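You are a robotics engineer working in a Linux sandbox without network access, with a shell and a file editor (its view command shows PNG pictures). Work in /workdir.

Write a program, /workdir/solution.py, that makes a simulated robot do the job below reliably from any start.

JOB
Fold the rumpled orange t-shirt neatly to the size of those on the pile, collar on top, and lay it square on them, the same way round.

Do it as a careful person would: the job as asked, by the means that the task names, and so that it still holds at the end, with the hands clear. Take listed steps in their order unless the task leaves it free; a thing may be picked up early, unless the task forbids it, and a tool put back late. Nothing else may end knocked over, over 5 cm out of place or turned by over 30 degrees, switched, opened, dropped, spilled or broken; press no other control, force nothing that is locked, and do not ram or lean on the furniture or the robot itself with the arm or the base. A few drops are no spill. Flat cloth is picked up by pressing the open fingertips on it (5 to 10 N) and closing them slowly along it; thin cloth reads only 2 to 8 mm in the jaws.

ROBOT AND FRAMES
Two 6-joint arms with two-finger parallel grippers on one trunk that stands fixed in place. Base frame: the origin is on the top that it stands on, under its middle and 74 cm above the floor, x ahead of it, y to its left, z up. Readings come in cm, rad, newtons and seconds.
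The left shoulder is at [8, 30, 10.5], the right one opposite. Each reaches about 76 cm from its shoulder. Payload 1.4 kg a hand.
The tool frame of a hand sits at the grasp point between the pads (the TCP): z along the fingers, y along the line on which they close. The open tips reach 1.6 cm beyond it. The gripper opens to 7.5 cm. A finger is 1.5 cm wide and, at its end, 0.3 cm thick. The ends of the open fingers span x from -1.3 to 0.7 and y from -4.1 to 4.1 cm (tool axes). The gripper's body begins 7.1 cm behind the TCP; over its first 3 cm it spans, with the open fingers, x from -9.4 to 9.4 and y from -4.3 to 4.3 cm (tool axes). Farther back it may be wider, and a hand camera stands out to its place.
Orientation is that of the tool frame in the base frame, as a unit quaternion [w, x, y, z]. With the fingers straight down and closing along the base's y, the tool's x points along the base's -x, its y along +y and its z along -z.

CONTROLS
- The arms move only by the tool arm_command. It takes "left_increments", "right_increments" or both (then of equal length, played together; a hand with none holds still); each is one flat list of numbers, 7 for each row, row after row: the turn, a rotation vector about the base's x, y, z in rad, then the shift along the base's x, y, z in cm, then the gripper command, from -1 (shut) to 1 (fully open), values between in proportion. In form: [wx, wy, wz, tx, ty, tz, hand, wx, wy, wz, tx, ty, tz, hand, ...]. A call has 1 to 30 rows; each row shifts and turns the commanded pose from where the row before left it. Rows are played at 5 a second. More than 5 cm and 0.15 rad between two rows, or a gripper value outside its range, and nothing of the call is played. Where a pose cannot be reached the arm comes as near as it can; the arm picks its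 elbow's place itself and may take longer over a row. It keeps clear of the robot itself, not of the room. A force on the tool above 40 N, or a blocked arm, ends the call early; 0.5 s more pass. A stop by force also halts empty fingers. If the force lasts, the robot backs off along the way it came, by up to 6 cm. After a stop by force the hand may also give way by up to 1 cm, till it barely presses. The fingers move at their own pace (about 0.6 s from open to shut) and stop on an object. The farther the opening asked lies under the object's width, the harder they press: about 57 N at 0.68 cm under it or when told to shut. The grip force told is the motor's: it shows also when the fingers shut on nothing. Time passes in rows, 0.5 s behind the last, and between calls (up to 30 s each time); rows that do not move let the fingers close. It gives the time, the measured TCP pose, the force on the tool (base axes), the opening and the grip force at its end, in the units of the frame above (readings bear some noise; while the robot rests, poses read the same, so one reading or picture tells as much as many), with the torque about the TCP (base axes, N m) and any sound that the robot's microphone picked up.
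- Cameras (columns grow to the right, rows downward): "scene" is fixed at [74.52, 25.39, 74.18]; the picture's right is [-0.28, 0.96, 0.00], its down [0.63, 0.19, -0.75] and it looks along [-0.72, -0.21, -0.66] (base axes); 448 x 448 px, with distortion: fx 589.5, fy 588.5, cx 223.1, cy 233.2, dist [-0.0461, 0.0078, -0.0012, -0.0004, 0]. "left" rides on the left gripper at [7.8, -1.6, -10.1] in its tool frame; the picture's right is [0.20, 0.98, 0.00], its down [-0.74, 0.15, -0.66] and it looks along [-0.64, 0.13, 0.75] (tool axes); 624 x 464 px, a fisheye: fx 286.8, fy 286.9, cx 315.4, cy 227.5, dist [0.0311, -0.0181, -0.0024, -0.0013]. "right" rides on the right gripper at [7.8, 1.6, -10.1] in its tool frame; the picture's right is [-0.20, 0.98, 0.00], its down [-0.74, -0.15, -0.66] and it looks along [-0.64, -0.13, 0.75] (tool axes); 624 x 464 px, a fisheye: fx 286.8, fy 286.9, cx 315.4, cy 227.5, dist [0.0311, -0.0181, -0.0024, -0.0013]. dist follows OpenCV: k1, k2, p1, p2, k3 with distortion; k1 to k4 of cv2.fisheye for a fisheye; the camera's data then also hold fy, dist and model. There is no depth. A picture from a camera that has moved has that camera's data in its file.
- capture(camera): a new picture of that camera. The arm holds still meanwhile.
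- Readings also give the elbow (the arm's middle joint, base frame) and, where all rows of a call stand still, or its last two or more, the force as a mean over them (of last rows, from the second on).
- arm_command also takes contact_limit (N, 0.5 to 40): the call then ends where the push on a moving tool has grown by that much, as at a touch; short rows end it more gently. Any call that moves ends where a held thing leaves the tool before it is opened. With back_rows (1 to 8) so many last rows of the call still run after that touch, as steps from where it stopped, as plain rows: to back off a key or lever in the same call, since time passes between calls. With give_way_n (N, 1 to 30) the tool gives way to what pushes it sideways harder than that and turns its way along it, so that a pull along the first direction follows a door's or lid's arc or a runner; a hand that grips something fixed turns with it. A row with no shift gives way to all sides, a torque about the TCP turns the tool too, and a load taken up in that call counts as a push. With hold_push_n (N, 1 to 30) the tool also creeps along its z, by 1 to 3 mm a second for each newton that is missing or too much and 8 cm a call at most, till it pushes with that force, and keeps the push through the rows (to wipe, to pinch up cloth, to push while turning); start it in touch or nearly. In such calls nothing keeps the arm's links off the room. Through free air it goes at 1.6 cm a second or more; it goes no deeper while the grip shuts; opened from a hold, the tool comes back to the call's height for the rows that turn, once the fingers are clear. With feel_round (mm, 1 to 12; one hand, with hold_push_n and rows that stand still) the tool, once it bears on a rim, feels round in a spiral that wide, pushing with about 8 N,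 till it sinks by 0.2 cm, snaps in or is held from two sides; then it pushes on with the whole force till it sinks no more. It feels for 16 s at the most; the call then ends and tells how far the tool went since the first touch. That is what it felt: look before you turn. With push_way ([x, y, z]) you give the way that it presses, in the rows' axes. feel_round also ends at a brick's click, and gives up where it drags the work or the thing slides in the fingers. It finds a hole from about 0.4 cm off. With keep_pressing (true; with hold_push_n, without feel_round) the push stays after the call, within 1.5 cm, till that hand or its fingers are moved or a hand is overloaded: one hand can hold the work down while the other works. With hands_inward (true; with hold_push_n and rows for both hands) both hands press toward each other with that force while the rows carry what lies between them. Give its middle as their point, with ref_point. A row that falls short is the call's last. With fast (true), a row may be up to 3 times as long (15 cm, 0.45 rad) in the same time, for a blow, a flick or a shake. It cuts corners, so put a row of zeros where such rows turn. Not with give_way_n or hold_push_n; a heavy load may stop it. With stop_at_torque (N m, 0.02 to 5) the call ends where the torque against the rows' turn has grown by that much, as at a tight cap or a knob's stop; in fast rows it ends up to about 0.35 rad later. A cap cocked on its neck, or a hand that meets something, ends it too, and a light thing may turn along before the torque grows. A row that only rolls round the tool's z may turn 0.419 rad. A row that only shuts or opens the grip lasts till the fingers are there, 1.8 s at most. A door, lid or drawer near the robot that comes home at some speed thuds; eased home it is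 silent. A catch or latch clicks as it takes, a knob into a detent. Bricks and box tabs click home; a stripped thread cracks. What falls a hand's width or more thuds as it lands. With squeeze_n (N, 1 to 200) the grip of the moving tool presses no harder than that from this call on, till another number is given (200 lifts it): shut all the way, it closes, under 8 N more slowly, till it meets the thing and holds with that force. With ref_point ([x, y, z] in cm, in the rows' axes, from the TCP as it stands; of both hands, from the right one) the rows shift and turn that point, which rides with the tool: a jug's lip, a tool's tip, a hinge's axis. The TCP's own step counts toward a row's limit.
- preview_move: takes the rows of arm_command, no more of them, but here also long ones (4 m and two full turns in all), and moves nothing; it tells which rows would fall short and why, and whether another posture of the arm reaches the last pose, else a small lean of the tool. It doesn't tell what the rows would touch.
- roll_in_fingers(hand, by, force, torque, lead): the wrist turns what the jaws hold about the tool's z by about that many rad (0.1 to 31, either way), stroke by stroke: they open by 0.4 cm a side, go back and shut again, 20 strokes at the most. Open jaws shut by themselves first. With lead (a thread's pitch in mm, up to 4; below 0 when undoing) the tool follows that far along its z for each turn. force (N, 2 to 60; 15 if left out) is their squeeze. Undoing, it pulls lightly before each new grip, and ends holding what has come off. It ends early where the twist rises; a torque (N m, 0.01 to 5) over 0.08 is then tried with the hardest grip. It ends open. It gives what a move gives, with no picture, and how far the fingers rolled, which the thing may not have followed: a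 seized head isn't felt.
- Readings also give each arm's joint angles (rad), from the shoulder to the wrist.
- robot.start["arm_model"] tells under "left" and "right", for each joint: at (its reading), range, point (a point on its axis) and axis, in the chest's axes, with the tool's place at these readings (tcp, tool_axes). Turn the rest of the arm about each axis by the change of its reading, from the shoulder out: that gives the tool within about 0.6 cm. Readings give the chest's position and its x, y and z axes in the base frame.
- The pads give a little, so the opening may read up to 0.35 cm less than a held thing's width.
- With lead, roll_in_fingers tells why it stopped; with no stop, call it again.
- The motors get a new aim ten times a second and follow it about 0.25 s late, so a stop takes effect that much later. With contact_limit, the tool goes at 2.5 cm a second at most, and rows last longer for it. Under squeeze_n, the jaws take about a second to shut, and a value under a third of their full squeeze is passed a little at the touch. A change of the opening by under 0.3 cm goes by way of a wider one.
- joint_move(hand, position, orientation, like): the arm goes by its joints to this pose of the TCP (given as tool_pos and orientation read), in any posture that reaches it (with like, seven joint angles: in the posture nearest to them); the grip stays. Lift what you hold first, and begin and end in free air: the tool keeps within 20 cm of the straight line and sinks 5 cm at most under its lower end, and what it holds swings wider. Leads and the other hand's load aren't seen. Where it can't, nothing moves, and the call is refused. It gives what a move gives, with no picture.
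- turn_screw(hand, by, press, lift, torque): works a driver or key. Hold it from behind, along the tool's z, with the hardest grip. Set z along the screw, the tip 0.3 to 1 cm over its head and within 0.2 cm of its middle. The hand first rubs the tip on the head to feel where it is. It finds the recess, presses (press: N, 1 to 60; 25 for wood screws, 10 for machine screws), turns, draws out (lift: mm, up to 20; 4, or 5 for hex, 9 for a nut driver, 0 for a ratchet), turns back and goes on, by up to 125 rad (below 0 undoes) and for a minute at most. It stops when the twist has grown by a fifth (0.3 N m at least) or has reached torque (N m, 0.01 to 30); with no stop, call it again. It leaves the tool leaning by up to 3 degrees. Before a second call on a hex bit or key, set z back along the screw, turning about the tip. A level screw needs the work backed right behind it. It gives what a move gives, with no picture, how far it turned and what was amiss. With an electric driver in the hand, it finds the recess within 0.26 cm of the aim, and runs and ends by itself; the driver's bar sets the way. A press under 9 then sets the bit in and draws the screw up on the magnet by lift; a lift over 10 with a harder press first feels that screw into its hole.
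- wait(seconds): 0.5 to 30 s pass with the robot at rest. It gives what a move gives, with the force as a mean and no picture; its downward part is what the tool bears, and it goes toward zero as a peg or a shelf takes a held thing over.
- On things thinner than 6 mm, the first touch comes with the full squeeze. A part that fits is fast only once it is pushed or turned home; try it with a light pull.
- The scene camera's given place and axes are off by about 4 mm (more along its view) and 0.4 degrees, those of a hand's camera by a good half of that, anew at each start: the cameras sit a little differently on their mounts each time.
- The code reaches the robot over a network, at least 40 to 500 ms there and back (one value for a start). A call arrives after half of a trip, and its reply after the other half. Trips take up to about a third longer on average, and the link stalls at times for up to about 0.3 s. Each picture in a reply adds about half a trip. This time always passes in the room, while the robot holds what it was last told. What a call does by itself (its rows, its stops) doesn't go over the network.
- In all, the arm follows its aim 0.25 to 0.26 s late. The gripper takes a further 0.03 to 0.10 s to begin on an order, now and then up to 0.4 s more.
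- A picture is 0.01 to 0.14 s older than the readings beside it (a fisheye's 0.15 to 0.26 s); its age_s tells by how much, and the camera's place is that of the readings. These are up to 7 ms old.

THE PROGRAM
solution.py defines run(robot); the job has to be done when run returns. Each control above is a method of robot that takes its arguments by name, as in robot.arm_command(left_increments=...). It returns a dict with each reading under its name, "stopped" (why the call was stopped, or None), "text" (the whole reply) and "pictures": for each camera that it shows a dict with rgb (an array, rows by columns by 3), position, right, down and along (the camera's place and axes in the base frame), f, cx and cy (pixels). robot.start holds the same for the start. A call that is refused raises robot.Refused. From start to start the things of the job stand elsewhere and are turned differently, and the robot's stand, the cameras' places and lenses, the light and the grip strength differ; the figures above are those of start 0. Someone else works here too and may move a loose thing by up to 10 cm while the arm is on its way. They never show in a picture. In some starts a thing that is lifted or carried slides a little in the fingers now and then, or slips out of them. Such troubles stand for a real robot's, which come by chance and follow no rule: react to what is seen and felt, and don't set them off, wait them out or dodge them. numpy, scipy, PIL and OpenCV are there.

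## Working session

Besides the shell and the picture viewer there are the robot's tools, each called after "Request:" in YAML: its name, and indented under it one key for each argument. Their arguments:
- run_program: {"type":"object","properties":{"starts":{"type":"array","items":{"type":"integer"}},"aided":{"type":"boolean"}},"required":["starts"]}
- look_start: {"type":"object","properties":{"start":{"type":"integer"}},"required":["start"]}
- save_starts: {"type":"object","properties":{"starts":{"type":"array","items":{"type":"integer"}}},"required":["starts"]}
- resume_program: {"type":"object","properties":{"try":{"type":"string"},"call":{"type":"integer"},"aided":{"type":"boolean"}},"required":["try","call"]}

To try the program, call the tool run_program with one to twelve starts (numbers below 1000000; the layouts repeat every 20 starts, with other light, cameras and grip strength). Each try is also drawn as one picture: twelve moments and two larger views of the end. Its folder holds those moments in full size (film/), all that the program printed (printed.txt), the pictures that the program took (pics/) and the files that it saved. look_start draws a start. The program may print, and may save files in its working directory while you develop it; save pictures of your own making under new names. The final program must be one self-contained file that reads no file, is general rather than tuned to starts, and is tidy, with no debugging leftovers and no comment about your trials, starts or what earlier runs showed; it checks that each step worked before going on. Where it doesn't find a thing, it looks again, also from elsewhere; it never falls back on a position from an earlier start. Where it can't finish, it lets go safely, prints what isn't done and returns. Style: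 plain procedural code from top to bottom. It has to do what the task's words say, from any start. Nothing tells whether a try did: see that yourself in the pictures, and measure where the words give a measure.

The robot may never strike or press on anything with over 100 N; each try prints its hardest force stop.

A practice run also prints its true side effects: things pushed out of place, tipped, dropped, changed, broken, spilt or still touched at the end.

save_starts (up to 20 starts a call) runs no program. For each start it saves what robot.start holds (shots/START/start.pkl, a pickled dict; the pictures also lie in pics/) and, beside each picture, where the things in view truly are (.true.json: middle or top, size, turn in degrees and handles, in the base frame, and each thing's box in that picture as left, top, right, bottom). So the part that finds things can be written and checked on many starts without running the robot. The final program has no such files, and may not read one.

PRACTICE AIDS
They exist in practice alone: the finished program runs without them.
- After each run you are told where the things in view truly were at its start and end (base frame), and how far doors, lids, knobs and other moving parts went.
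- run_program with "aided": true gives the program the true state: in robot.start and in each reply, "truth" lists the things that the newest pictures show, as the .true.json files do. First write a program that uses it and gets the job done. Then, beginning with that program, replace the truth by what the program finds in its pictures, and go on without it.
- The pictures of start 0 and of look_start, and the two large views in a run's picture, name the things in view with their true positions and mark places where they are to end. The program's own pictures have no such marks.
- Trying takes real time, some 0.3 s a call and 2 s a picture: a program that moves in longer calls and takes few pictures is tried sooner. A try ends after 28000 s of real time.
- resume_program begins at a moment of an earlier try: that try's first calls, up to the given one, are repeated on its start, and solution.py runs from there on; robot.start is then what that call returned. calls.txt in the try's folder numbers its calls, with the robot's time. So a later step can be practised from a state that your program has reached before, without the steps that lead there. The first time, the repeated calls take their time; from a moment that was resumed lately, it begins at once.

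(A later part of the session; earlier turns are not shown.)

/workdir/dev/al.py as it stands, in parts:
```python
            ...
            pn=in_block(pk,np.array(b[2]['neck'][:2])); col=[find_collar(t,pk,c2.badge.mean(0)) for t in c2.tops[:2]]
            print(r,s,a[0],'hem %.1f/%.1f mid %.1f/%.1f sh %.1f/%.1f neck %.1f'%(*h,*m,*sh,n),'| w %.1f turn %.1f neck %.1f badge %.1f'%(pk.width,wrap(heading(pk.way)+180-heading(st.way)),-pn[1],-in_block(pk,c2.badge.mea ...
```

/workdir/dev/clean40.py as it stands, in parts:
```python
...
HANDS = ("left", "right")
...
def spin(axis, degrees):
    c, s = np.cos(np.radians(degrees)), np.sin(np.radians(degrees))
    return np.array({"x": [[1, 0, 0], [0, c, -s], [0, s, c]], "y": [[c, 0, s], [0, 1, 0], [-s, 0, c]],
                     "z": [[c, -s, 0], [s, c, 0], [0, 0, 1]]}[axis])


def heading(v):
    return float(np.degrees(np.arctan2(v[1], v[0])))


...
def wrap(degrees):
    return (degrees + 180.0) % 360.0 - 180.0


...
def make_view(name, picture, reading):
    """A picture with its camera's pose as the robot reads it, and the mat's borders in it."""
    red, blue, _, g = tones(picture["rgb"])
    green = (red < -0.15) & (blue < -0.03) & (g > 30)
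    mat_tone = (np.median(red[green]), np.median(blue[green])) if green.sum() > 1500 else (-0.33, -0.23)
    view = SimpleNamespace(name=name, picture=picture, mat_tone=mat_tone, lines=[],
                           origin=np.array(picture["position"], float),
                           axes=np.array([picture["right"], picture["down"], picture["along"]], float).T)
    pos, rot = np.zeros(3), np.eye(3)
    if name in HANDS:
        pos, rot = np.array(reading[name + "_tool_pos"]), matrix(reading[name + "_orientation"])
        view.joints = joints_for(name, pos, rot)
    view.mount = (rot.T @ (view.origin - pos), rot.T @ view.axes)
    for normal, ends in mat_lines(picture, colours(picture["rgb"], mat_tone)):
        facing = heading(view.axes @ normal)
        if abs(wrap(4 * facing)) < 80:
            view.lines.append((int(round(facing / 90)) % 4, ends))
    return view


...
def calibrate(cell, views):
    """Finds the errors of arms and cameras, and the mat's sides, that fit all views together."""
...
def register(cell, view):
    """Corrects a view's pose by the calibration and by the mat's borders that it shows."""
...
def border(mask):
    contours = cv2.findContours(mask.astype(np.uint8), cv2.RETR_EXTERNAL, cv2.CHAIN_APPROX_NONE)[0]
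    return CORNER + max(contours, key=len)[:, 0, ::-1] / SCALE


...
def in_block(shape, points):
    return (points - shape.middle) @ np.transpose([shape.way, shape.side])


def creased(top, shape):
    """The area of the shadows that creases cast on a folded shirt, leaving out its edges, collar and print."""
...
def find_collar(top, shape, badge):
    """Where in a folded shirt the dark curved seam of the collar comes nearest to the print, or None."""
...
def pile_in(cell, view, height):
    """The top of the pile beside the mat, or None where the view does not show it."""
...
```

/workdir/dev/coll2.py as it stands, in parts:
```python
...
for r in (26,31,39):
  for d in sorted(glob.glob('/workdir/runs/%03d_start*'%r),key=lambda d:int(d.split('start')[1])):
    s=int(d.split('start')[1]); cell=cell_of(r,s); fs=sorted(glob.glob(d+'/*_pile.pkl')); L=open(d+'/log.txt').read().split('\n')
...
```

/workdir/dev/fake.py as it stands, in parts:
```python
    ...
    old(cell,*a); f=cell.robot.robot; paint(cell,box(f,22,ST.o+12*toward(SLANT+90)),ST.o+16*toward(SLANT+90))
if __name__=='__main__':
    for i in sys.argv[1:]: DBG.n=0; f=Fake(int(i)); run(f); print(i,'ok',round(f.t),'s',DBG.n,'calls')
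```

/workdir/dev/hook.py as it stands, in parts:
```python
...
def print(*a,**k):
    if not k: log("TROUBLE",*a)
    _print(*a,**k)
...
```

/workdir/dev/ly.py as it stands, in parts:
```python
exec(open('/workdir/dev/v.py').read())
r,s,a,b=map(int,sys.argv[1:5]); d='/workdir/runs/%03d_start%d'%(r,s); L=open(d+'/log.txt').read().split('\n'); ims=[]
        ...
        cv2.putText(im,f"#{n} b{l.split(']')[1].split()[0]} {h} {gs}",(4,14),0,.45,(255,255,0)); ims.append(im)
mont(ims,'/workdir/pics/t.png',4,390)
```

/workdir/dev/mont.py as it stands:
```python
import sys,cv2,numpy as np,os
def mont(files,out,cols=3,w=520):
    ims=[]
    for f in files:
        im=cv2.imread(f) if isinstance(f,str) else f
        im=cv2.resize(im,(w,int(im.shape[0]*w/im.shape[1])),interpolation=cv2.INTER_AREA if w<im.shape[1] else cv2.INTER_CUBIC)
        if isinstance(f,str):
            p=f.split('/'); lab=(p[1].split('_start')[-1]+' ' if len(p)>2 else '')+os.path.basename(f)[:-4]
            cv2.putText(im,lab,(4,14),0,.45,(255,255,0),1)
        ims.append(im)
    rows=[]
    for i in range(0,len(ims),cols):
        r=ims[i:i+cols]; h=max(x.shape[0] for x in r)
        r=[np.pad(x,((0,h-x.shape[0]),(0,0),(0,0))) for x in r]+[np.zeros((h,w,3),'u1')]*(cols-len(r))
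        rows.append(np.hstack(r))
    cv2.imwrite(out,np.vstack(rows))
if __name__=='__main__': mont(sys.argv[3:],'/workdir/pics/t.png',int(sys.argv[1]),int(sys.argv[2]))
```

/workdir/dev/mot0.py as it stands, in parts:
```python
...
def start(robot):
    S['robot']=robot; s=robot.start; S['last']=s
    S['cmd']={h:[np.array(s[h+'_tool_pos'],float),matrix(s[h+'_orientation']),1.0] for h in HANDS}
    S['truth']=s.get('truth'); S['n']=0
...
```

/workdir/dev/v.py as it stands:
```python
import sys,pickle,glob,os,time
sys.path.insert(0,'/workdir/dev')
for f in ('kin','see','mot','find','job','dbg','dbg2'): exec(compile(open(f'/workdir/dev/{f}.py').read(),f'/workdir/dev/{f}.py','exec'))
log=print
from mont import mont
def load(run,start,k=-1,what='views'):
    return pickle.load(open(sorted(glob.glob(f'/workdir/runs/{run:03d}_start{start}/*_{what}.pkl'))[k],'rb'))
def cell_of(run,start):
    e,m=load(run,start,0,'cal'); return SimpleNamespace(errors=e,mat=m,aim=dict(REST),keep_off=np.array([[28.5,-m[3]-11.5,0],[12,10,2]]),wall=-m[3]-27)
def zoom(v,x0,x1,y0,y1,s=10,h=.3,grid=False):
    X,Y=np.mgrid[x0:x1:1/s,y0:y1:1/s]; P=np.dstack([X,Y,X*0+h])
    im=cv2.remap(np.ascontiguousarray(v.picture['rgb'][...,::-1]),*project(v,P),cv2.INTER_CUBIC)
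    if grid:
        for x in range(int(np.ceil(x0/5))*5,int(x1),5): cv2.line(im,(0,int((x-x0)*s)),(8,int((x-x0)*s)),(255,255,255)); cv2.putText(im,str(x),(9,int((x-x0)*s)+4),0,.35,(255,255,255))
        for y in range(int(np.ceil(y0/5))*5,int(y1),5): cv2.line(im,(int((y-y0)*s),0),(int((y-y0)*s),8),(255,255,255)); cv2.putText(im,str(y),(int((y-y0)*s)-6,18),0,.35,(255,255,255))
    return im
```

Request:
run_program:
  starts: [60,61,62,63,64,65,66,67,68,69,70,71]
  aided: false

```text
start 60: the program ran to its end; ended at 322 s after 132 calls; force stops 0; side effects: none; picture: runs/040_start60/film.png
truly, at the start (base frame, cm): orange t-shirt middle [25.4, 13.1, 2.4], its own corners (two of the hem, then the upper outer ends) [[24.1, 15.8, 0.1], [23.4, 13.4, 0.1], [28.8, 8.8, 0.1], [17.2, 12.9, 0.7]], the middle of its top edge [31.3, 14.5, 1.0], 23% lying open; folded orange t-shirt middle [28.5, -27.5, 3.1], turned 91.0 degrees; folded orange t-shirt middle [27.5, -27.9, 1.0], turned 89.0 degrees; cool pack middle [36.2, 50.5, 0.8], turned -179.0 degrees; test strip box middle [24.2, 50.7, 0.9], turned 178.0 degrees; blue mailer left inner wall middle [27.6, 61.5, 0.2], turned to 0.0 degrees (shut 90.0, open 0.0); blue mailer left wall top middle [27.6, 65.1, 0.2], turned to 0.0 degrees (shut 90.0, open 0.0); blue mailer left front ear middle [37.0, 69.8, 0.2], turned to -0.0 degrees (shut 90.0, open 0.0); blue mailer left outer wall middle [27.6, 68.8, 0.2], turned to 0.0 degrees (shut 90.0, open 0.0)
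truly, at the end (base frame, cm): orange t-shirt middle [29.6, -27.6, 5.6], its own corners (two of the hem, then the upper outer ends) [[21.6, -31.1, 5.1], [21.8, -23.1, 5.0], [26.5, -32.6, 6.6], [31.2, -26.4, 5.6]], the middle of its top edge [18.5, -28.8, 4.3], 28% lying open; folded orange t-shirt middle [28.5, -27.6, 3.1], turned 91.0 degrees; folded orange t-shirt middle [27.5, -27.9, 1.0], turned 89.0 degrees
truly, parts that move: blue mailer left inner wall turns from 90 (shut) to 0 (open) degrees: 0 at the start, 0 to 0 on the way, 0 at the end; blue mailer left wall top turns from 90 (shut) to 0 (open) degrees: 0 at the start, 0 to 0 on the way, 0 at the end; blue mailer left front ear turns from 90 (shut) to 0 (open) degrees: -0 at the start, -0 to -0 on the way, -0 at the end; blue mailer left outer wall turns from 90 (shut) to 0 (open) degrees: 0 at the start, 0 to 0 on the way, 0 at the end; blue mailer left back ear turns from 90 (shut) to 0 (open) degrees: 0 at the start, 0 to 0 on the way, 0 at the end; blue mailer left lid wing turns from 90 (shut) to 0 (open) degrees: 0 at the start, 0 to 0 on the way, 0 at the end
Done: the shirt lies folded on the pile.

start 61: the program ran to its end; ended at 461 s after 192 calls; force stops 0; side effects: none; picture: runs/040_start61/film.png
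truly, at the start (base frame, cm): orange t-shirt middle [23.8, 15.3, 2.4], its own corners (two of the hem, then the upper outer ends) [[23.1, 18.2, 0.1], [21.9, 16.0, 0.1], [26.2, 10.4, 0.1], [15.7, 16.7, 0.7]], the middle of its top edge [29.9, 15.3, 1.0], 23% lying open; folded orange t-shirt middle [28.5, -27.5, 3.1], turned 91.0 degrees; cool pack middle [36.2, 50.5, 0.8], turned -179.0 degrees; test strip box middle [24.2, 50.7, 0.9], turned 178.0 degrees; pond sample flask middle [12.5, 50.5, 1.0], turned -178.0 degrees; blue mailer left inner wall middle [27.6, 61.5, 0.2], turned to 0.0 degrees (shut 90.0, open 0.0); blue mailer left wall top middle [27.6, 65.1, 0.2], turned to 0.0 degrees (shut 90.0, open 0.0); blue mailer left front ear middle [37.0, 69.8, 0.2], turned to -0.0 degrees (shut 90.0, open 0.0); blue mailer left outer wall middle [27.6, 68.8, 0.2], turned to 0.0 degrees (shut 90.0, open 0.0)
truly, at the end (base frame, cm): orange t-shirt middle [29.4, -27.7, 5.5], its own corners (two of the hem, then the upper outer ends) [[20.8, -30.4, 5.2], [20.3, -23.3, 4.3], [28.1, -31.6, 5.6], [27.5, -25.4, 4.7]], the middle of its top edge [18.4, -28.3, 4.3], 27% lying open; folded orange t-shirt middle [28.5, -27.5, 3.1], turned 91.0 degrees; folded orange t-shirt middle [27.5, -27.9, 1.0], turned 89.0 degrees
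truly, parts that move: blue mailer left inner wall turns from 90 (shut) to 0 (open) degrees: 0 at the start, 0 to 0 on the way, 0 at the end; blue mailer left wall top turns from 90 (shut) to 0 (open) degrees: 0 at the start, 0 to 0 on the way, 0 at the end; blue mailer left front ear turns from 90 (shut) to 0 (open) degrees: -0 at the start, -0 to -0 on the way, -0 at the end; blue mailer left outer wall turns from 90 (shut) to 0 (open) degrees: 0 at the start, 0 to 0 on the way, 0 at the end; blue mailer left back ear turns from 90 (shut) to 0 (open) degrees: 0 at the start, 0 to 0 on the way, 0 at the end; blue mailer left lid wing turns from 90 (shut) to 0 (open) degrees: 0 at the start, 0 to 0 on the way, 0 at the end
Done: the shirt lies folded on the pile.

start 62: the program ran to its end; ended at 575 s after 226 calls; force stops 0; side effects: none; picture: runs/040_start62/film.png
truly, at the start (base frame, cm): orange t-shirt middle [20.2, 0.4, 2.4], its own corners (two of the hem, then the upper outer ends) [[19.0, 3.2, 0.1], [18.2, 0.8, 0.1], [23.3, -4.1, 0.1], [11.9, 0.6, 0.7]], the middle of its top edge [26.2, 1.4, 1.0], 23% lying open; folded orange t-shirt middle [28.5, -32.5, 3.1], turned 91.0 degrees; folded orange t-shirt middle [27.5, -32.9, 1.0], turned 89.0 degrees; cool pack middle [36.2, 45.5, 0.8], turned -179.0 degrees; test strip box middle [24.2, 45.7, 0.9], turned 178.0 degrees; blue mailer left inner wall middle [27.6, 56.5, 0.2], turned to 0.0 degrees (shut 90.0, open 0.0); blue mailer left wall top middle [27.6, 60.1, 0.2], turned to 0.0 degrees (shut 90.0, open 0.0); blue mailer left front ear middle [37.0, 64.8, 0.2], turned to -0.0 degrees (shut 90.0, open 0.0); blue mailer left outer wall middle [27.6, 63.8, 0.2],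 turned to 0.0 degrees (shut 90.0, open 0.0)
truly, at the end (base frame, cm): orange t-shirt middle [29.5, -32.1, 5.5], its own corners (two of the hem, then the upper outer ends) [[20.2, -38.4, 4.5], [22.6, -27.8, 4.8], [25.3, -38.1, 5.9], [28.1, -27.2, 5.4]], the middle of its top edge [18.3, -34.0, 4.3], 26% lying open; folded orange t-shirt middle [28.5, -32.5, 3.1], turned 91.0 degrees; folded orange t-shirt middle [27.5, -32.9, 1.0], turned 89.0 degrees
truly, parts that move: blue mailer left inner wall turns from 90 (shut) to 0 (open) degrees: 0 at the start, 0 to 0 on the way, 0 at the end; blue mailer left wall top turns from 90 (shut) to 0 (open) degrees: 0 at the start, 0 to 0 on the way, 0 at the end; blue mailer left front ear turns from 90 (shut) to 0 (open) degrees: -0 at the start, -0 to -0 on the way, -0 at the end; blue mailer left outer wall turns from 90 (shut) to 0 (open) degrees: 0 at the start, 0 to 0 on the way, 0 at the end; blue mailer left back ear turns from 90 (shut) to 0 (open) degrees: 0 at the start, 0 to 0 on the way, 0 at the end; blue mailer left lid wing turns from 90 (shut) to 0 (open) degrees: 0 at the start, 0 to 0 on the way, 0 at the end; blue mailer back wall turns from 90 (shut) to 0 (open) degrees: -0 at the start, -0 to -0 on the way, -0 at the end; blue mailer lid turns from 90 (shut) to 0 (open) degrees: -0 at the start, -0 to -0 on the way, -0 at the end
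Done: the shirt lies folded on the pile.

start 63: the program ran to its end; ended at 760 s after 291 calls; force stops 0; side effects: none; picture: runs/040_start63/film.png
truly, at the start (base frame, cm): orange t-shirt middle [18.0, 8.2, 2.4], its own corners (two of the hem, then the upper outer ends) [[16.9, 11.1, 0.1], [16.0, 8.7, 0.1], [21.0, 3.7, 0.1], [9.8, 8.8, 0.7]], the middle of its top edge [24.1, 9.0, 1.0], 23% lying open; folded orange t-shirt middle [28.5, -27.5, 3.1], turned 91.0 degrees; folded orange t-shirt middle [27.5, -27.9, 1.0], turned 89.0 degrees; cool pack middle [36.2, 50.5, 0.8], turned -179.0 degrees; test strip box middle [24.2, 50.7, 0.9], turned 178.0 degrees; blue mailer left inner wall middle [27.6, 61.5, 0.2], turned to 0.0 degrees (shut 90.0, open 0.0); blue mailer left wall top middle [27.6, 65.1, 0.2], turned to 0.0 degrees (shut 90.0, open 0.0); blue mailer left front ear middle [37.0, 69.8, 0.2], turned to -0.0 degrees (shut 90.0, open 0.0); blue mailer left outer wall middle [27.6, 68.8, 0.2], turned to 0.0 degrees (shut 90.0, open 0.0)
truly, at the end (base frame, cm): orange t-shirt middle [29.6, -27.1, 5.6], its own corners (two of the hem, then the upper outer ends) [[21.1, -30.2, 5.0], [23.5, -21.3, 4.8], [25.2, -31.0, 5.9], [28.4, -24.8, 4.7]], the middle of its top edge [18.3, -27.7, 4.3], 28% lying open; folded orange t-shirt middle [28.5, -27.5, 3.1], turned 91.0 degrees; folded orange t-shirt middle [27.5, -27.9, 1.0], turned 89.0 degrees
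truly, parts that move: blue mailer left inner wall turns from 90 (shut) to 0 (open) degrees: 0 at the start, 0 to 0 on the way, 0 at the end; blue mailer left wall top turns from 90 (shut) to 0 (open) degrees: 0 at the start, 0 to 0 on the way, 0 at the end; blue mailer left front ear turns from 90 (shut) to 0 (open) degrees: -0 at the start, -0 to -0 on the way, -0 at the end; blue mailer left outer wall turns from 90 (shut) to 0 (open) degrees: 0 at the start, 0 to 0 on the way, 0 at the end; blue mailer left back ear turns from 90 (shut) to 0 (open) degrees: 0 at the start, 0 to 0 on the way, 0 at the end; blue mailer left lid wing turns from 90 (shut) to 0 (open) degrees: 0 at the start, 0 to 0 on the way, 0 at the end
Setback: the pile does not look as it should
Done: the shirt lies folded on the pile.

start 64: the program ran to its end; ended at 357 s after 132 calls; force stops 0; side effects: none; picture: runs/040_start64/film.png
truly, at the start (base frame, cm): orange t-shirt middle [22.2, 9.4, 2.4], its own corners (two of the hem, then the upper outer ends) [[21.9, 12.4, 0.1], [20.4, 10.4, 0.1], [23.8, 4.2, 0.1], [14.4, 12.1, 0.7]], the middle of its top edge [28.2, 8.5, 1.0], 23% lying open; folded orange t-shirt middle [28.5, -27.5, 3.1], turned 91.0 degrees; folded orange t-shirt middle [27.5, -27.9, 1.0], turned 89.0 degrees; cool pack middle [36.2, 50.5, 0.8], turned -179.0 degrees; test strip box middle [24.2, 50.7, 0.9], turned 178.0 degrees; blue mailer left inner wall middle [27.6, 61.5, 0.2], turned to 0.0 degrees (shut 90.0, open 0.0); blue mailer left wall top middle [27.6, 65.1, 0.2], turned to 0.0 degrees (shut 90.0, open 0.0); blue mailer left front ear middle [37.0, 69.8, 0.2], turned to -0.0 degrees (shut 90.0, open 0.0); blue mailer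 left outer wall middle [27.6, 68.8, 0.2], turned to 0.0 degrees (shut 90.0, open 0.0)
truly, at the end (base frame, cm): orange t-shirt middle [29.5, -27.3, 5.5], its own corners (two of the hem, then the upper outer ends) [[21.1, -30.8, 5.3], [22.2, -23.8, 4.9], [24.9, -31.7, 6.1], [30.1, -25.0, 4.7]], the middle of its top edge [18.9, -27.6, 4.3], 26% lying open; folded orange t-shirt middle [28.5, -27.5, 3.1], turned 91.0 degrees; folded orange t-shirt middle [27.5, -27.9, 1.0], turned 89.0 degrees
truly, parts that move: blue mailer left inner wall turns from 90 (shut) to 0 (open) degrees: 0 at the start, 0 to 0 on the way, 0 at the end; blue mailer left wall top turns from 90 (shut) to 0 (open) degrees: 0 at the start, 0 to 0 on the way, 0 at the end; blue mailer left front ear turns from 90 (shut) to 0 (open) degrees: -0 at the start, -0 to -0 on the way, -0 at the end; blue mailer left outer wall turns from 90 (shut) to 0 (open) degrees: 0 at the start, 0 to 0 on the way, 0 at the end; blue mailer left back ear turns from 90 (shut) to 0 (open) degrees: 0 at the start, 0 to 0 on the way, 0 at the end; blue mailer left lid wing turns from 90 (shut) to 0 (open) degrees: 0 at the start, 0 to 0 on the way, 0 at the end
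Done: the shirt lies folded on the pile.

start 65: the program ran to its end; ended at 259 s after 107 calls; force stops 0; side effects: none; picture: runs/040_start65/film.png
truly, at the start (base frame, cm): orange t-shirt middle [22.0, -0.4, 2.4], its own corners (two of the hem, then the upper outer ends) [[22.4, 2.6, 0.1], [20.5, 1.0, 0.1], [22.4, -5.9, 0.1], [15.1, 4.0, 0.7]], the middle of its top edge [27.7, -2.7, 1.0], 23% lying open; cool pack middle [36.2, 40.5, 0.8], turned -179.0 degrees; folded orange t-shirt middle [28.5, -37.5, 3.1], turned 91.0 degrees; test strip box middle [24.2, 40.7, 0.9], turned 178.0 degrees; blue mailer left inner wall middle [27.6, 51.5, 0.2], turned to 0.0 degrees (shut 90.0, open 0.0); blue mailer left wall top middle [27.6, 55.1, 0.2], turned to 0.0 degrees (shut 90.0, open 0.0); pond sample flask middle [12.5, 40.5, 1.0], turned -178.0 degrees; blue mailer left front ear middle [37.0, 59.8, 0.2], turned to -0.0 degrees (shut 90.0, open 0.0); blue mailer left outer wall middle [27.6, 58.8, 0.2], turned to 0.0 degrees (shut 90.0, open 0.0); blue mailer left back ear middle [18.3, 59.8, 0.2], turned to 0.0 degrees (shut 90.0, open 0.0); blue mailer front wall middle [37.1, 72.5, 0.2], turned to 0.0 degrees (shut 90.0, open 0.0)
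truly, at the end (base frame, cm): orange t-shirt middle [29.5, -37.6, 5.5], its own corners (two of the hem, then the upper outer ends) [[20.6, -40.9, 4.6], [19.7, -31.1, 4.3], [30.2, -41.0, 5.9], [26.3, -33.8, 4.8]], the middle of its top edge [18.0, -36.4, 4.3], 28% lying open; folded orange t-shirt middle [28.5, -37.6, 3.1], turned 91.0 degrees; folded orange t-shirt middle [27.5, -37.9, 1.0], turned 89.0 degrees; test strip box middle [24.2, 40.7, 0.9], turned 178.0 degrees; cool pack middle [36.2, 40.5, 0.8], turned -179.0 degrees
truly, parts that move: blue mailer left inner wall turns from 90 (shut) to 0 (open) degrees: 0 at the start, 0 to 0 on the way, 0 at the end; blue mailer left wall top turns from 90 (shut) to 0 (open) degrees: 0 at the start, 0 to 0 on the way, 0 at the end; blue mailer left front ear turns from 90 (shut) to 0 (open) degrees: -0 at the start, -0 to -0 on the way, -0 at the end; blue mailer left outer wall turns from 90 (shut) to 0 (open) degrees: 0 at the start, 0 to 0 on the way, 0 at the end; blue mailer left back ear turns from 90 (shut) to 0 (open) degrees: 0 at the start, 0 to 0 on the way, 0 at the end; blue mailer front wall turns from 90 (shut) to 0 (open) degrees: 0 at the start, 0 to 0 on the way, 0 at the end; blue mailer left lid wing turns from 90 (shut) to 0 (open) degrees: 0 at the start, 0 to 0 on the way, 0 at the end; blue mailer back wall turns from 90 (shut) to 0 (open) degrees: -0 at the start, -0 to -0 on the way, -0 at the end
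Done: the shirt lies folded on the pile.

start 66: the program ran to its end; ended at 262 s after 108 calls; force stops 0; side effects: none; picture: runs/040_start66/film.png
truly, at the start (base frame, cm): orange t-shirt middle [20.4, 6.3, 2.4], its own corners (two of the hem, then the upper outer ends) [[20.9, 9.3, 0.1], [18.9, 7.7, 0.1], [20.6, 0.8, 0.1], [13.6, 10.9, 0.7]], the middle of its top edge [26.0, 3.9, 1.0], 23% lying open; cool pack middle [36.2, 40.5, 0.8], turned -179.0 degrees; folded orange t-shirt middle [28.5, -37.5, 3.1], turned 91.0 degrees; folded orange t-shirt middle [27.5, -37.9, 1.0], turned 89.0 degrees; test strip box middle [24.2, 40.7, 0.9], turned 178.0 degrees; blue mailer left inner wall middle [27.6, 51.5, 0.2], turned to 0.0 degrees (shut 90.0, open 0.0); blue mailer left wall top middle [27.6, 55.1, 0.2], turned to 0.0 degrees (shut 90.0, open 0.0); blue mailer left front ear middle [37.0, 59.8, 0.2], turned to -0.0 degrees (shut 90.0, open 0.0); blue mailer left outer wall middle [27.6, 58.8, 0.2], turned to 0.0 degrees (shut 90.0, open 0.0); blue mailer front wall middle [37.1, 72.5, 0.2], turned to 0.0 degrees (shut 90.0, open 0.0)
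truly, at the end (base frame, cm): orange t-shirt middle [29.2, -37.1, 5.5], its own corners (two of the hem, then the upper outer ends) [[21.2, -40.0, 5.1], [21.3, -33.1, 4.9], [28.5, -41.2, 5.7], [30.6, -39.0, 4.6]], the middle of its top edge [18.3, -36.6, 4.3], 27% lying open; folded orange t-shirt middle [28.5, -37.5, 3.1], turned 91.0 degrees; folded orange t-shirt middle [27.5, -37.9, 1.0], turned 89.0 degrees
truly, parts that move: blue mailer left inner wall turns from 90 (shut) to 0 (open) degrees: 0 at the start, 0 to 0 on the way, 0 at the end; blue mailer left wall top turns from 90 (shut) to 0 (open) degrees: 0 at the start, 0 to 0 on the way, 0 at the end; blue mailer left front ear turns from 90 (shut) to 0 (open) degrees: -0 at the start, -0 to -0 on the way, -0 at the end; blue mailer left outer wall turns from 90 (shut) to 0 (open) degrees: 0 at the start, 0 to 0 on the way, 0 at the end; blue mailer front wall turns from 90 (shut) to 0 (open) degrees: 0 at the start, 0 to 0 on the way, 0 at the end; blue mailer left back ear turns from 90 (shut) to 0 (open) degrees: 0 at the start, 0 to 0 on the way, 0 at the end; blue mailer left lid wing turns from 90 (shut) to 0 (open) degrees: 0 at the start, 0 to 0 on the way, 0 at the end; blue mailer back wall turns from 90 (shut) to 0 (open) degrees: -0 at the start, -0 to -0 on the way, -0 at the end
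Done: the shirt lies folded on the pile.

start 67: the program ran to its end; ended at 475 s after 176 calls; force stops 0; side effects: none; picture: runs/040_start67/film.png
truly, at the start (base frame, cm): orange t-shirt middle [27.7, 9.4, 2.4], its own corners (two of the hem, then the upper outer ends) [[28.2, 12.4, 0.1], [26.2, 10.8, 0.1], [27.9, 3.9, 0.1], [20.9, 14.1, 0.7]], the middle of its top edge [33.2, 6.9, 1.0], 23% lying open; folded orange t-shirt middle [28.5, -27.5, 3.1], turned 91.0 degrees; folded orange t-shirt middle [27.5, -27.9, 1.0], turned 89.0 degrees; cool pack middle [36.2, 50.5, 0.8], turned -179.0 degrees; test strip box middle [24.2, 50.7, 0.9], turned 178.0 degrees; blue mailer left inner wall middle [27.6, 61.5, 0.2], turned to 0.0 degrees (shut 90.0, open 0.0); blue mailer left wall top middle [27.6, 65.1, 0.2], turned to 0.0 degrees (shut 90.0, open 0.0); blue mailer left front ear middle [37.0, 69.8, 0.2], turned to -0.0 degrees (shut 90.0, open 0.0); blue mailer left outer wall middle [27.6, 68.8, 0.2], turned to 0.0 degrees (shut 90.0, open 0.0)
truly, at the end (base frame, cm): orange t-shirt middle [29.8, -27.4, 5.4], its own corners (two of the hem, then the upper outer ends) [[20.4, -31.1, 5.1], [22.1, -25.2, 4.9], [25.5, -32.8, 5.6], [28.0, -24.3, 4.7]], the middle of its top edge [18.3, -28.2, 4.3], 27% lying open; folded orange t-shirt middle [28.5, -27.5, 3.1], turned 91.0 degrees; folded orange t-shirt middle [27.5, -27.9, 1.0], turned 89.0 degrees
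truly, parts that move: blue mailer left inner wall turns from 90 (shut) to 0 (open) degrees: 0 at the start, 0 to 0 on the way, 0 at the end; blue mailer left wall top turns from 90 (shut) to 0 (open) degrees: 0 at the start, 0 to 0 on the way, 0 at the end; blue mailer left front ear turns from 90 (shut) to 0 (open) degrees: -0 at the start, -0 to -0 on the way, -0 at the end; blue mailer left outer wall turns from 90 (shut) to 0 (open) degrees: 0 at the start, 0 to 0 on the way, 0 at the end; blue mailer left back ear turns from 90 (shut) to 0 (open) degrees: 0 at the start, 0 to 0 on the way, 0 at the end; blue mailer left lid wing turns from 90 (shut) to 0 (open) degrees: 0 at the start, 0 to 0 on the way, 0 at the end
Done: the shirt lies folded on the pile.

start 68: the program ran to its end; ended at 453 s after 178 calls; force stops 0; side effects: none; picture: runs/040_start68/film.png
truly, at the start (base frame, cm): orange t-shirt middle [19.4, 8.9, 2.4], its own corners (two of the hem, then the upper outer ends) [[17.5, 11.3, 0.1], [17.3, 8.8, 0.1], [23.5, 5.4, 0.1], [11.3, 7.0, 0.7]], the middle of its top edge [24.9, 11.4, 1.0], 23% lying open; folded orange t-shirt middle [28.5, -27.5, 3.1], turned 91.0 degrees; folded orange t-shirt middle [27.5, -27.9, 1.0], turned 89.0 degrees; cool pack middle [36.2, 50.5, 0.8], turned -179.0 degrees; test strip box middle [24.2, 50.7, 0.9], turned 178.0 degrees; blue mailer left inner wall middle [27.6, 61.5, 0.2], turned to 0.0 degrees (shut 90.0, open 0.0); blue mailer left wall top middle [27.6, 65.1, 0.2], turned to 0.0 degrees (shut 90.0, open 0.0); blue mailer left front ear middle [37.0, 69.8, 0.2], turned to -0.0 degrees (shut 90.0, open 0.0); blue mailer left outer wall middle [27.6, 68.8, 0.2],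 turned to 0.0 degrees (shut 90.0, open 0.0)
truly, at the end (base frame, cm): orange t-shirt middle [29.7, -27.0, 5.5], its own corners (two of the hem, then the upper outer ends) [[20.9, -32.0, 5.0], [21.6, -23.8, 4.3], [28.2, -32.4, 6.2], [28.4, -24.4, 5.4]], the middle of its top edge [18.3, -26.4, 4.3], 27% lying open; folded orange t-shirt middle [28.5, -27.5, 3.1], turned 91.0 degrees; folded orange t-shirt middle [27.5, -27.9, 1.0], turned 89.0 degrees
truly, parts that move: blue mailer left inner wall turns from 90 (shut) to 0 (open) degrees: 0 at the start, 0 to 0 on the way, 0 at the end; blue mailer left wall top turns from 90 (shut) to 0 (open) degrees: 0 at the start, 0 to 0 on the way, 0 at the end; blue mailer left front ear turns from 90 (shut) to 0 (open) degrees: -0 at the start, -0 to -0 on the way, -0 at the end; blue mailer left outer wall turns from 90 (shut) to 0 (open) degrees: 0 at the start, 0 to 0 on the way, 0 at the end; blue mailer left back ear turns from 90 (shut) to 0 (open) degrees: 0 at the start, 0 to 0 on the way, 0 at the end; blue mailer left lid wing turns from 90 (shut) to 0 (open) degrees: 0 at the start, 0 to 0 on the way, 0 at the end
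Done: the shirt lies folded on the pile.

start 69: the program ran to its end; ended at 1197 s after 421 calls; force stops 0; side effects: none; picture: runs/040_start69/film.png
truly, at the start (base frame, cm): orange t-shirt middle [19.3, 6.8, 2.4], its own corners (two of the hem, then the upper outer ends) [[19.2, 9.9, 0.1], [17.6, 7.9, 0.1], [20.7, 1.6, 0.1], [11.7, 9.9, 0.7]], the middle of its top edge [25.3, 5.7, 1.0], 24% lying open; folded orange t-shirt middle [28.5, -27.5, 3.1], turned 91.0 degrees; folded orange t-shirt middle [27.5, -27.9, 1.0], turned 89.0 degrees; cool pack middle [36.2, 50.5, 0.8], turned -179.0 degrees; test strip box middle [24.2, 50.7, 0.9], turned 178.0 degrees; blue mailer left inner wall middle [27.6, 61.5, 0.2], turned to 0.0 degrees (shut 90.0, open 0.0); blue mailer left wall top middle [27.6, 65.1, 0.2], turned to 0.0 degrees (shut 90.0, open 0.0); blue mailer left front ear middle [37.0, 69.8, 0.2], turned to -0.0 degrees (shut 90.0, open 0.0); blue mailer left outer wall middle [27.6, 68.8, 0.2], turned to 0.0 degrees (shut 90.0, open 0.0)
truly, at the end (base frame, cm): orange t-shirt middle [29.6, -27.7, 5.5], its own corners (two of the hem, then the upper outer ends) [[21.3, -31.7, 5.0], [22.9, -24.7, 5.0], [26.3, -33.0, 6.2], [28.2, -22.8, 5.9]], the middle of its top edge [18.0, -28.4, 4.4], 27% lying open; folded orange t-shirt middle [28.5, -27.5, 3.1], turned 91.0 degrees; folded orange t-shirt middle [27.5, -27.9, 1.0], turned 89.0 degrees
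truly, parts that move: blue mailer left inner wall turns from 90 (shut) to 0 (open) degrees: 0 at the start, 0 to 0 on the way, 0 at the end; blue mailer left wall top turns from 90 (shut) to 0 (open) degrees: 0 at the start, 0 to 0 on the way, 0 at the end; blue mailer left front ear turns from 90 (shut) to 0 (open) degrees: -0 at the start, -0 to -0 on the way, -0 at the end; blue mailer left outer wall turns from 90 (shut) to 0 (open) degrees: 0 at the start, 0 to 0 on the way, 0 at the end; blue mailer left back ear turns from 90 (shut) to 0 (open) degrees: 0 at the start, 0 to 0 on the way, 0 at the end; blue mailer left lid wing turns from 90 (shut) to 0 (open) degrees: 0 at the start, 0 to 0 on the way, 0 at the end; blue mailer back wall turns from 90 (shut) to 0 (open) degrees: -0 at the start, -0 to -0 on the way, -0 at the end
Setback: the pile does not look as it should
Setback: the shirt does not come to lie smooth
Done: the shirt lies folded on the pile.

start 70: the program ran to its end; ended at 342 s after 131 calls; force stops 0; side effects: none; picture: runs/040_start70/film.png
truly, at the start (base frame, cm): orange t-shirt middle [22.6, 0.1, 2.4], its own corners (two of the hem, then the upper outer ends) [[23.1, 3.1, 0.1], [21.1, 1.5, 0.1], [22.7, -5.4, 0.1], [15.9, 4.8, 0.7]], the middle of its top edge [28.1, -2.4, 1.0], 23% lying open; cool pack middle [36.2, 40.5, 0.8], turned -179.0 degrees; folded orange t-shirt middle [28.5, -37.5, 3.1], turned 91.0 degrees; folded orange t-shirt middle [27.5, -37.9, 1.0], turned 89.0 degrees; test strip box middle [24.2, 40.7, 0.9], turned 178.0 degrees; blue mailer left inner wall middle [27.6, 51.5, 0.2], turned to 0.0 degrees (shut 90.0, open 0.0); blue mailer left wall top middle [27.6,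 55.1, 0.2], turned to 0.0 degrees (shut 90.0, open 0.0); blue mailer left front ear middle [37.0, 59.8, 0.2], turned to -0.0 degrees (shut 90.0, open 0.0); blue mailer left outer wall middle [27.6, 58.8, 0.2], turned to 0.0 degrees (shut 90.0, open 0.0); blue mailer front wall middle [37.1, 72.5, 0.2], turned to 0.0 degrees (shut 90.0, open 0.0)
truly, at the end (base frame, cm): orange t-shirt middle [28.9, -37.2, 5.4], its own corners (two of the hem, then the upper outer ends) [[18.8, -41.8, 5.2], [19.8, -32.6, 5.2], [25.6, -41.0, 5.6], [28.8, -34.4, 4.9]], the middle of its top edge [18.1, -38.2, 4.7], 27% lying open; folded orange t-shirt middle [28.5, -37.5, 3.1], turned 91.0 degrees; folded orange t-shirt middle [27.5, -37.9, 1.0], turned 89.0 degrees
truly, parts that move: blue mailer left inner wall turns from 90 (shut) to 0 (open) degrees: 0 at the start, 0 to 0 on the way, 0 at the end; blue mailer left wall top turns from 90 (shut) to 0 (open) degrees: 0 at the start, 0 to 0 on the way, 0 at the end; blue mailer left front ear turns from 90 (shut) to 0 (open) degrees: -0 at the start, -0 to -0 on the way, -0 at the end; blue mailer left outer wall turns from 90 (shut) to 0 (open) degrees: 0 at the start, 0 to 0 on the way, 0 at the end; blue mailer front wall turns from 90 (shut) to 0 (open) degrees: 0 at the start, 0 to 0 on the way, 0 at the end; blue mailer left back ear turns from 90 (shut) to 0 (open) degrees: 0 at the start, 0 to 0 on the way, 0 at the end; blue mailer left lid wing turns from 90 (shut) to 0 (open) degrees: 0 at the start, 0 to 0 on the way, 0 at the end; blue mailer back wall turns from 90 (shut) to 0 (open) degrees: -0 at the start, -0 to -0 on the way, -0 at the end
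Done: the shirt lies folded on the pile.

start 71: the program ran to its end; ended at 401 s after 154 calls; force stops 0; side effects: none; picture: runs/040_start71/film.png
truly, at the start (base frame, cm): orange t-shirt middle [19.2, 9.7, 2.4], its own corners (two of the hem, then the upper outer ends) [[17.4, 12.2, 0.1], [17.2, 9.7, 0.1], [23.2, 6.1, 0.1], [11.1, 8.2, 0.7]], the middle of its top edge [24.9, 12.0, 1.0], 24% lying open; folded orange t-shirt middle [28.5, -27.5, 3.1], turned 91.0 degrees; folded orange t-shirt middle [27.5, -27.9, 1.0], turned 89.0 degrees; cool pack middle [36.2, 50.5, 0.8], turned -179.0 degrees; test strip box middle [24.2, 50.7, 0.9], turned 178.0 degrees; blue mailer left inner wall middle [27.6, 61.5, 0.2], turned to 0.0 degrees (shut 90.0, open 0.0); blue mailer left wall top middle [27.6, 65.1, 0.2], turned to 0.0 degrees (shut 90.0, open 0.0); blue mailer left front ear middle [37.0, 69.8, 0.2], turned to -0.0 degrees (shut 90.0, open 0.0); blue mailer left outer wall middle [27.6, 68.8, 0.2], turned to 0.0 degrees (shut 90.0, open 0.0)
truly, at the end (base frame, cm): orange t-shirt middle [29.7, -27.5, 5.7], its own corners (two of the hem, then the upper outer ends) [[24.2, -32.3, 5.7], [25.5, -23.1, 5.4], [25.5, -32.9, 6.4], [32.8, -26.3, 4.7]], the middle of its top edge [18.4, -28.3, 4.3], 27% lying open; folded orange t-shirt middle [28.5, -27.5, 3.1], turned 91.0 degrees; folded orange t-shirt middle [27.5, -27.9, 1.0], turned 89.0 degrees
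truly, parts that move: blue mailer left inner wall turns from 90 (shut) to 0 (open) degrees: 0 at the start, 0 to 0 on the way, 0 at the end; blue mailer left wall top turns from 90 (shut) to 0 (open) degrees: 0 at the start, 0 to 0 on the way, 0 at the end; blue mailer left front ear turns from 90 (shut) to 0 (open) degrees: -0 at the start, -0 to -0 on the way, -0 at the end; blue mailer left outer wall turns from 90 (shut) to 0 (open) degrees: 0 at the start, 0 to 0 on the way, 0 at the end; blue mailer left back ear turns from 90 (shut) to 0 (open) degrees: 0 at the start, 0 to 0 on the way, 0 at the end; blue mailer left lid wing turns from 90 (shut) to 0 (open) degrees: 0 at the start, 0 to 0 on the way, 0 at the end
Done: the shirt lies folded on the pile.
```

```bash
cd /workdir; cmp solution.py dev/clean40.py; ls runs/040_start60/pics | head -4; ls runs/040_start60/pics | tail -14; cat runs/040_start60/pics/$(ls runs/040_start60/pics | grep json | tail -1) | tr -d ' \n' | cut -c1-700; echo; tail -3 runs/040_start60/calls.txt | cut -c1-300; sed -n '785p;808p' solution.py; python3 -c "
import pickle,numpy as np,sys
sys.path.insert(0,'.')
import solution as S
for i in (0,3,7):
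    s=pickle.load(open(f'shots/{i}/start.pkl','rb')); v=S.make_view('right',s['pictures']['right'],s); print(v.mount[0].round(2),v.mount[1].round(3).tolist())
"
```

```text
000_left.json
000_left.png
000_right.json
000_right.png
135_scene.json
135_scene.png
144_right.json
144_right.png
147_right.json
147_right.png
150_left.json
150_left.png
151_right.json
151_right.png
152_scene.json
152_scene.png
165_right.json
165_right.png
{"position":[25.83,-24.06,43.87],"right":[0.4869,-0.6811,0.5469],"down":[-0.8572,-0.4931,0.1488],"along":[0.1682,-0.5412,-0.8239],"f":286.8,"cx":315.4,"cy":227.5,"fy":286.9,"dist":[0.0311,-0.0181,-0.0024,-0.0013],"model":"fisheye","age_s":0.184}

130 319.2 s arm_command
131 322.1 s arm_command
132 322.2 s capture
    return angles, cost + sum(np.linalg.norm(place - other) < 1.5 for place, _ in spots.values() for other in cell.missed)
    lead = plan(cell, {hand: [tip + 2 * UP, tip] for hand, tip in zip(places, above)}, 2.5, dict(zip(places, wishes)), LOOSE)
[  7.8    1.65 -10.02] [[-0.204, -0.738, -0.643], [0.979, -0.154, -0.133], [-0.001, -0.657, 0.754]]
[  7.84   1.58 -10.01] [[-0.202, -0.738, -0.644], [0.979, -0.154, -0.132], [-0.002, -0.657, 0.754]]
[  7.83   1.62 -10.03] [[-0.202, -0.739, -0.643], [0.979, -0.153, -0.132], [-0.001, -0.656, 0.754]]
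```

```bash
cd /workdir; cat > dev/un.py <<'E'
exec(open('/workdir/dev/v.py').read())
import json
S0=pickle.load(open('/workdir/shots/0/start.pkl','rb')); MOUNT={h:make_view(h,S0['pictures'][h],S0).mount for h in HANDS}
def view_of(f):
    p=json.load(open(f[:-4]+'.json')); p['rgb']=cv2.imread(f)[...,::-1].copy(); n=f[:-4].split('_')[-1]; r={}; p.setdefault('model','pinhole')
    if n in HANDS:
        R=Rot.from_matrix(np.array([p['right'],p['down'],p['along']]).T@MOUNT[n][1].T)
        r={n+'_tool_pos':p['position']-R.as_matrix()@MOUNT[n][0],n+'_orientation':np.roll(R.as_quat(),1)}
    v=make_view(n,p,r); v.file=os.path.basename(f)[:-4]; return v
def opened(r,s):
    fs=sorted(glob.glob('/workdir/runs/%03d_start%d/pics/*.png'%(r,s))); k=[i for i,f in enumerate(fs) if 'scene' in f][1]
    cell=SimpleNamespace(); calibrate(cell,[view_of(f) for f in fs[:k+1]]); return cell,fs
def over(f): return 'right' in f and json.load(open(f[:-4]+'.json'))['down'][0]<-.8 and json.load(open(f[:-4]+'.json'))['down'][1]<-.3
if __name__=='__main__':
  ims=[]
  for r in map(int,sys.argv[1:]):
   for d in sorted(glob.glob('/workdir/runs/%03d_start*'%r),key=lambda d:int(d.split('start')[1])):
    s=int(d.split('start')[1]); cell,fs=opened(r,s); y=-27.5+{2:-5,14:-5,15:-5,18:-5,5:-10,6:-10,10:-10}.get(s%20,0)
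    v=register(cell,view_of(fs[-1])); p=pile_in(cell,v,5.8); b=border(p.mask); q=in_block(p,b); ext=q.max(0)-q.min(0)
    o=(b-[28.5,y])@spin('z',1)[:2,:2]
    print(s,'size %.1f x %.1f'%tuple(ext),'turn %.1f'%wrap(heading(p.way)-181),'edges',(np.r_[o.max(0),-o.min(0)]-[11.45,9.45]*2).round(1),'jut %.1f fill %.2f crease %.1f'%(p.jut,p.filled,creased(p.seen,p)),'collar',find_collar(p.seen,p,p.badge))
    im=zoom(v,12,45,y-16.5,y+16.5,12,5.3,False); px=lambda p:np.round((np.array(p)[...,1::-1]-[y-16.5,12])*12).astype(np.int32)
    cv2.polylines(im,[px([[28.5+a*11.45,y+b*9.45] for a,b in((1,1),(1,-1),(-1,-1),(-1,1))])],True,(255,255,255))
    cv2.putText(im,f'{s}',(4,14),0,.5,(255,255,0)); ims.append(im)
  mont(ims,'/workdir/pics/t.png',4,396)
E
python3 dev/un.py 40
```

```text
60 size 22.4 x 20.8 turn -0.9 edges [ 0.4  1.4 -0.7  0.7] jut 0.4 fill 0.99 crease 0.0 collar [4.98 1.55]
61 size 21.8 x 21.4 turn -1.7 edges [-1.2  1.6  0.3  0.8] jut 0.5 fill 0.99 crease 0.0 collar [4.52 0.54]
62 size 21.5 x 20.3 turn 6.1 edges [-0.8  1.5  0.2 -0. ] jut 0.5 fill 0.97 crease 0.0 collar [4.5  0.67]
63 size 22.8 x 20.5 turn -1.4 edges [ 0.2  1.4 -0.1  0.3] jut 0.5 fill 0.99 crease 0.0 collar [4.72 0.66]
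64 size 21.4 x 20.4 turn -0.0 edges [-1.4  1.5 -0.1 -0. ] jut 0.3 fill 0.99 crease 0.1 collar [4.34 1.03]
65 size 22.7 x 21.0 turn -1.8 edges [0.  1.2 0.1 1. ] jut 0.5 fill 0.99 crease 0.0 collar [ 3.89 -0.42]
66 size 22.4 x 20.4 turn -2.2 edges [-0.2  1.   0.2  0.4] jut 0.4 fill 0.99 crease 0.0 collar [4.75 0.19]
67 size 23.0 x 20.3 turn -1.2 edges [ 1.   0.9 -0.7  0.4] jut 0.4 fill 0.99 crease 0.0 collar [5.   1.07]
68 size 22.3 x 19.9 turn -0.7 edges [ 0.6  1.6 -1.1 -0.5] jut 0.2 fill 0.99 crease 0.0 collar [ 4.43 -0.91]
69 size 22.4 x 20.1 turn -2.5 edges [-0.8  0.9  0.6  0.4] jut 0.3 fill 0.99 crease 0.0 collar [4.98 0.76]
70 size 21.8 x 20.8 turn -1.1 edges [-0.8  0.8 -0.1  1.2] jut 0.4 fill 0.99 crease 0.0 collar [4.19 1.51]
71 size 22.2 x 20.8 turn -4.0 edges [-0.6  0.9  0.8  0.6] jut 0.5 fill 0.99 crease 0.6 collar [5.16 1.98]
```

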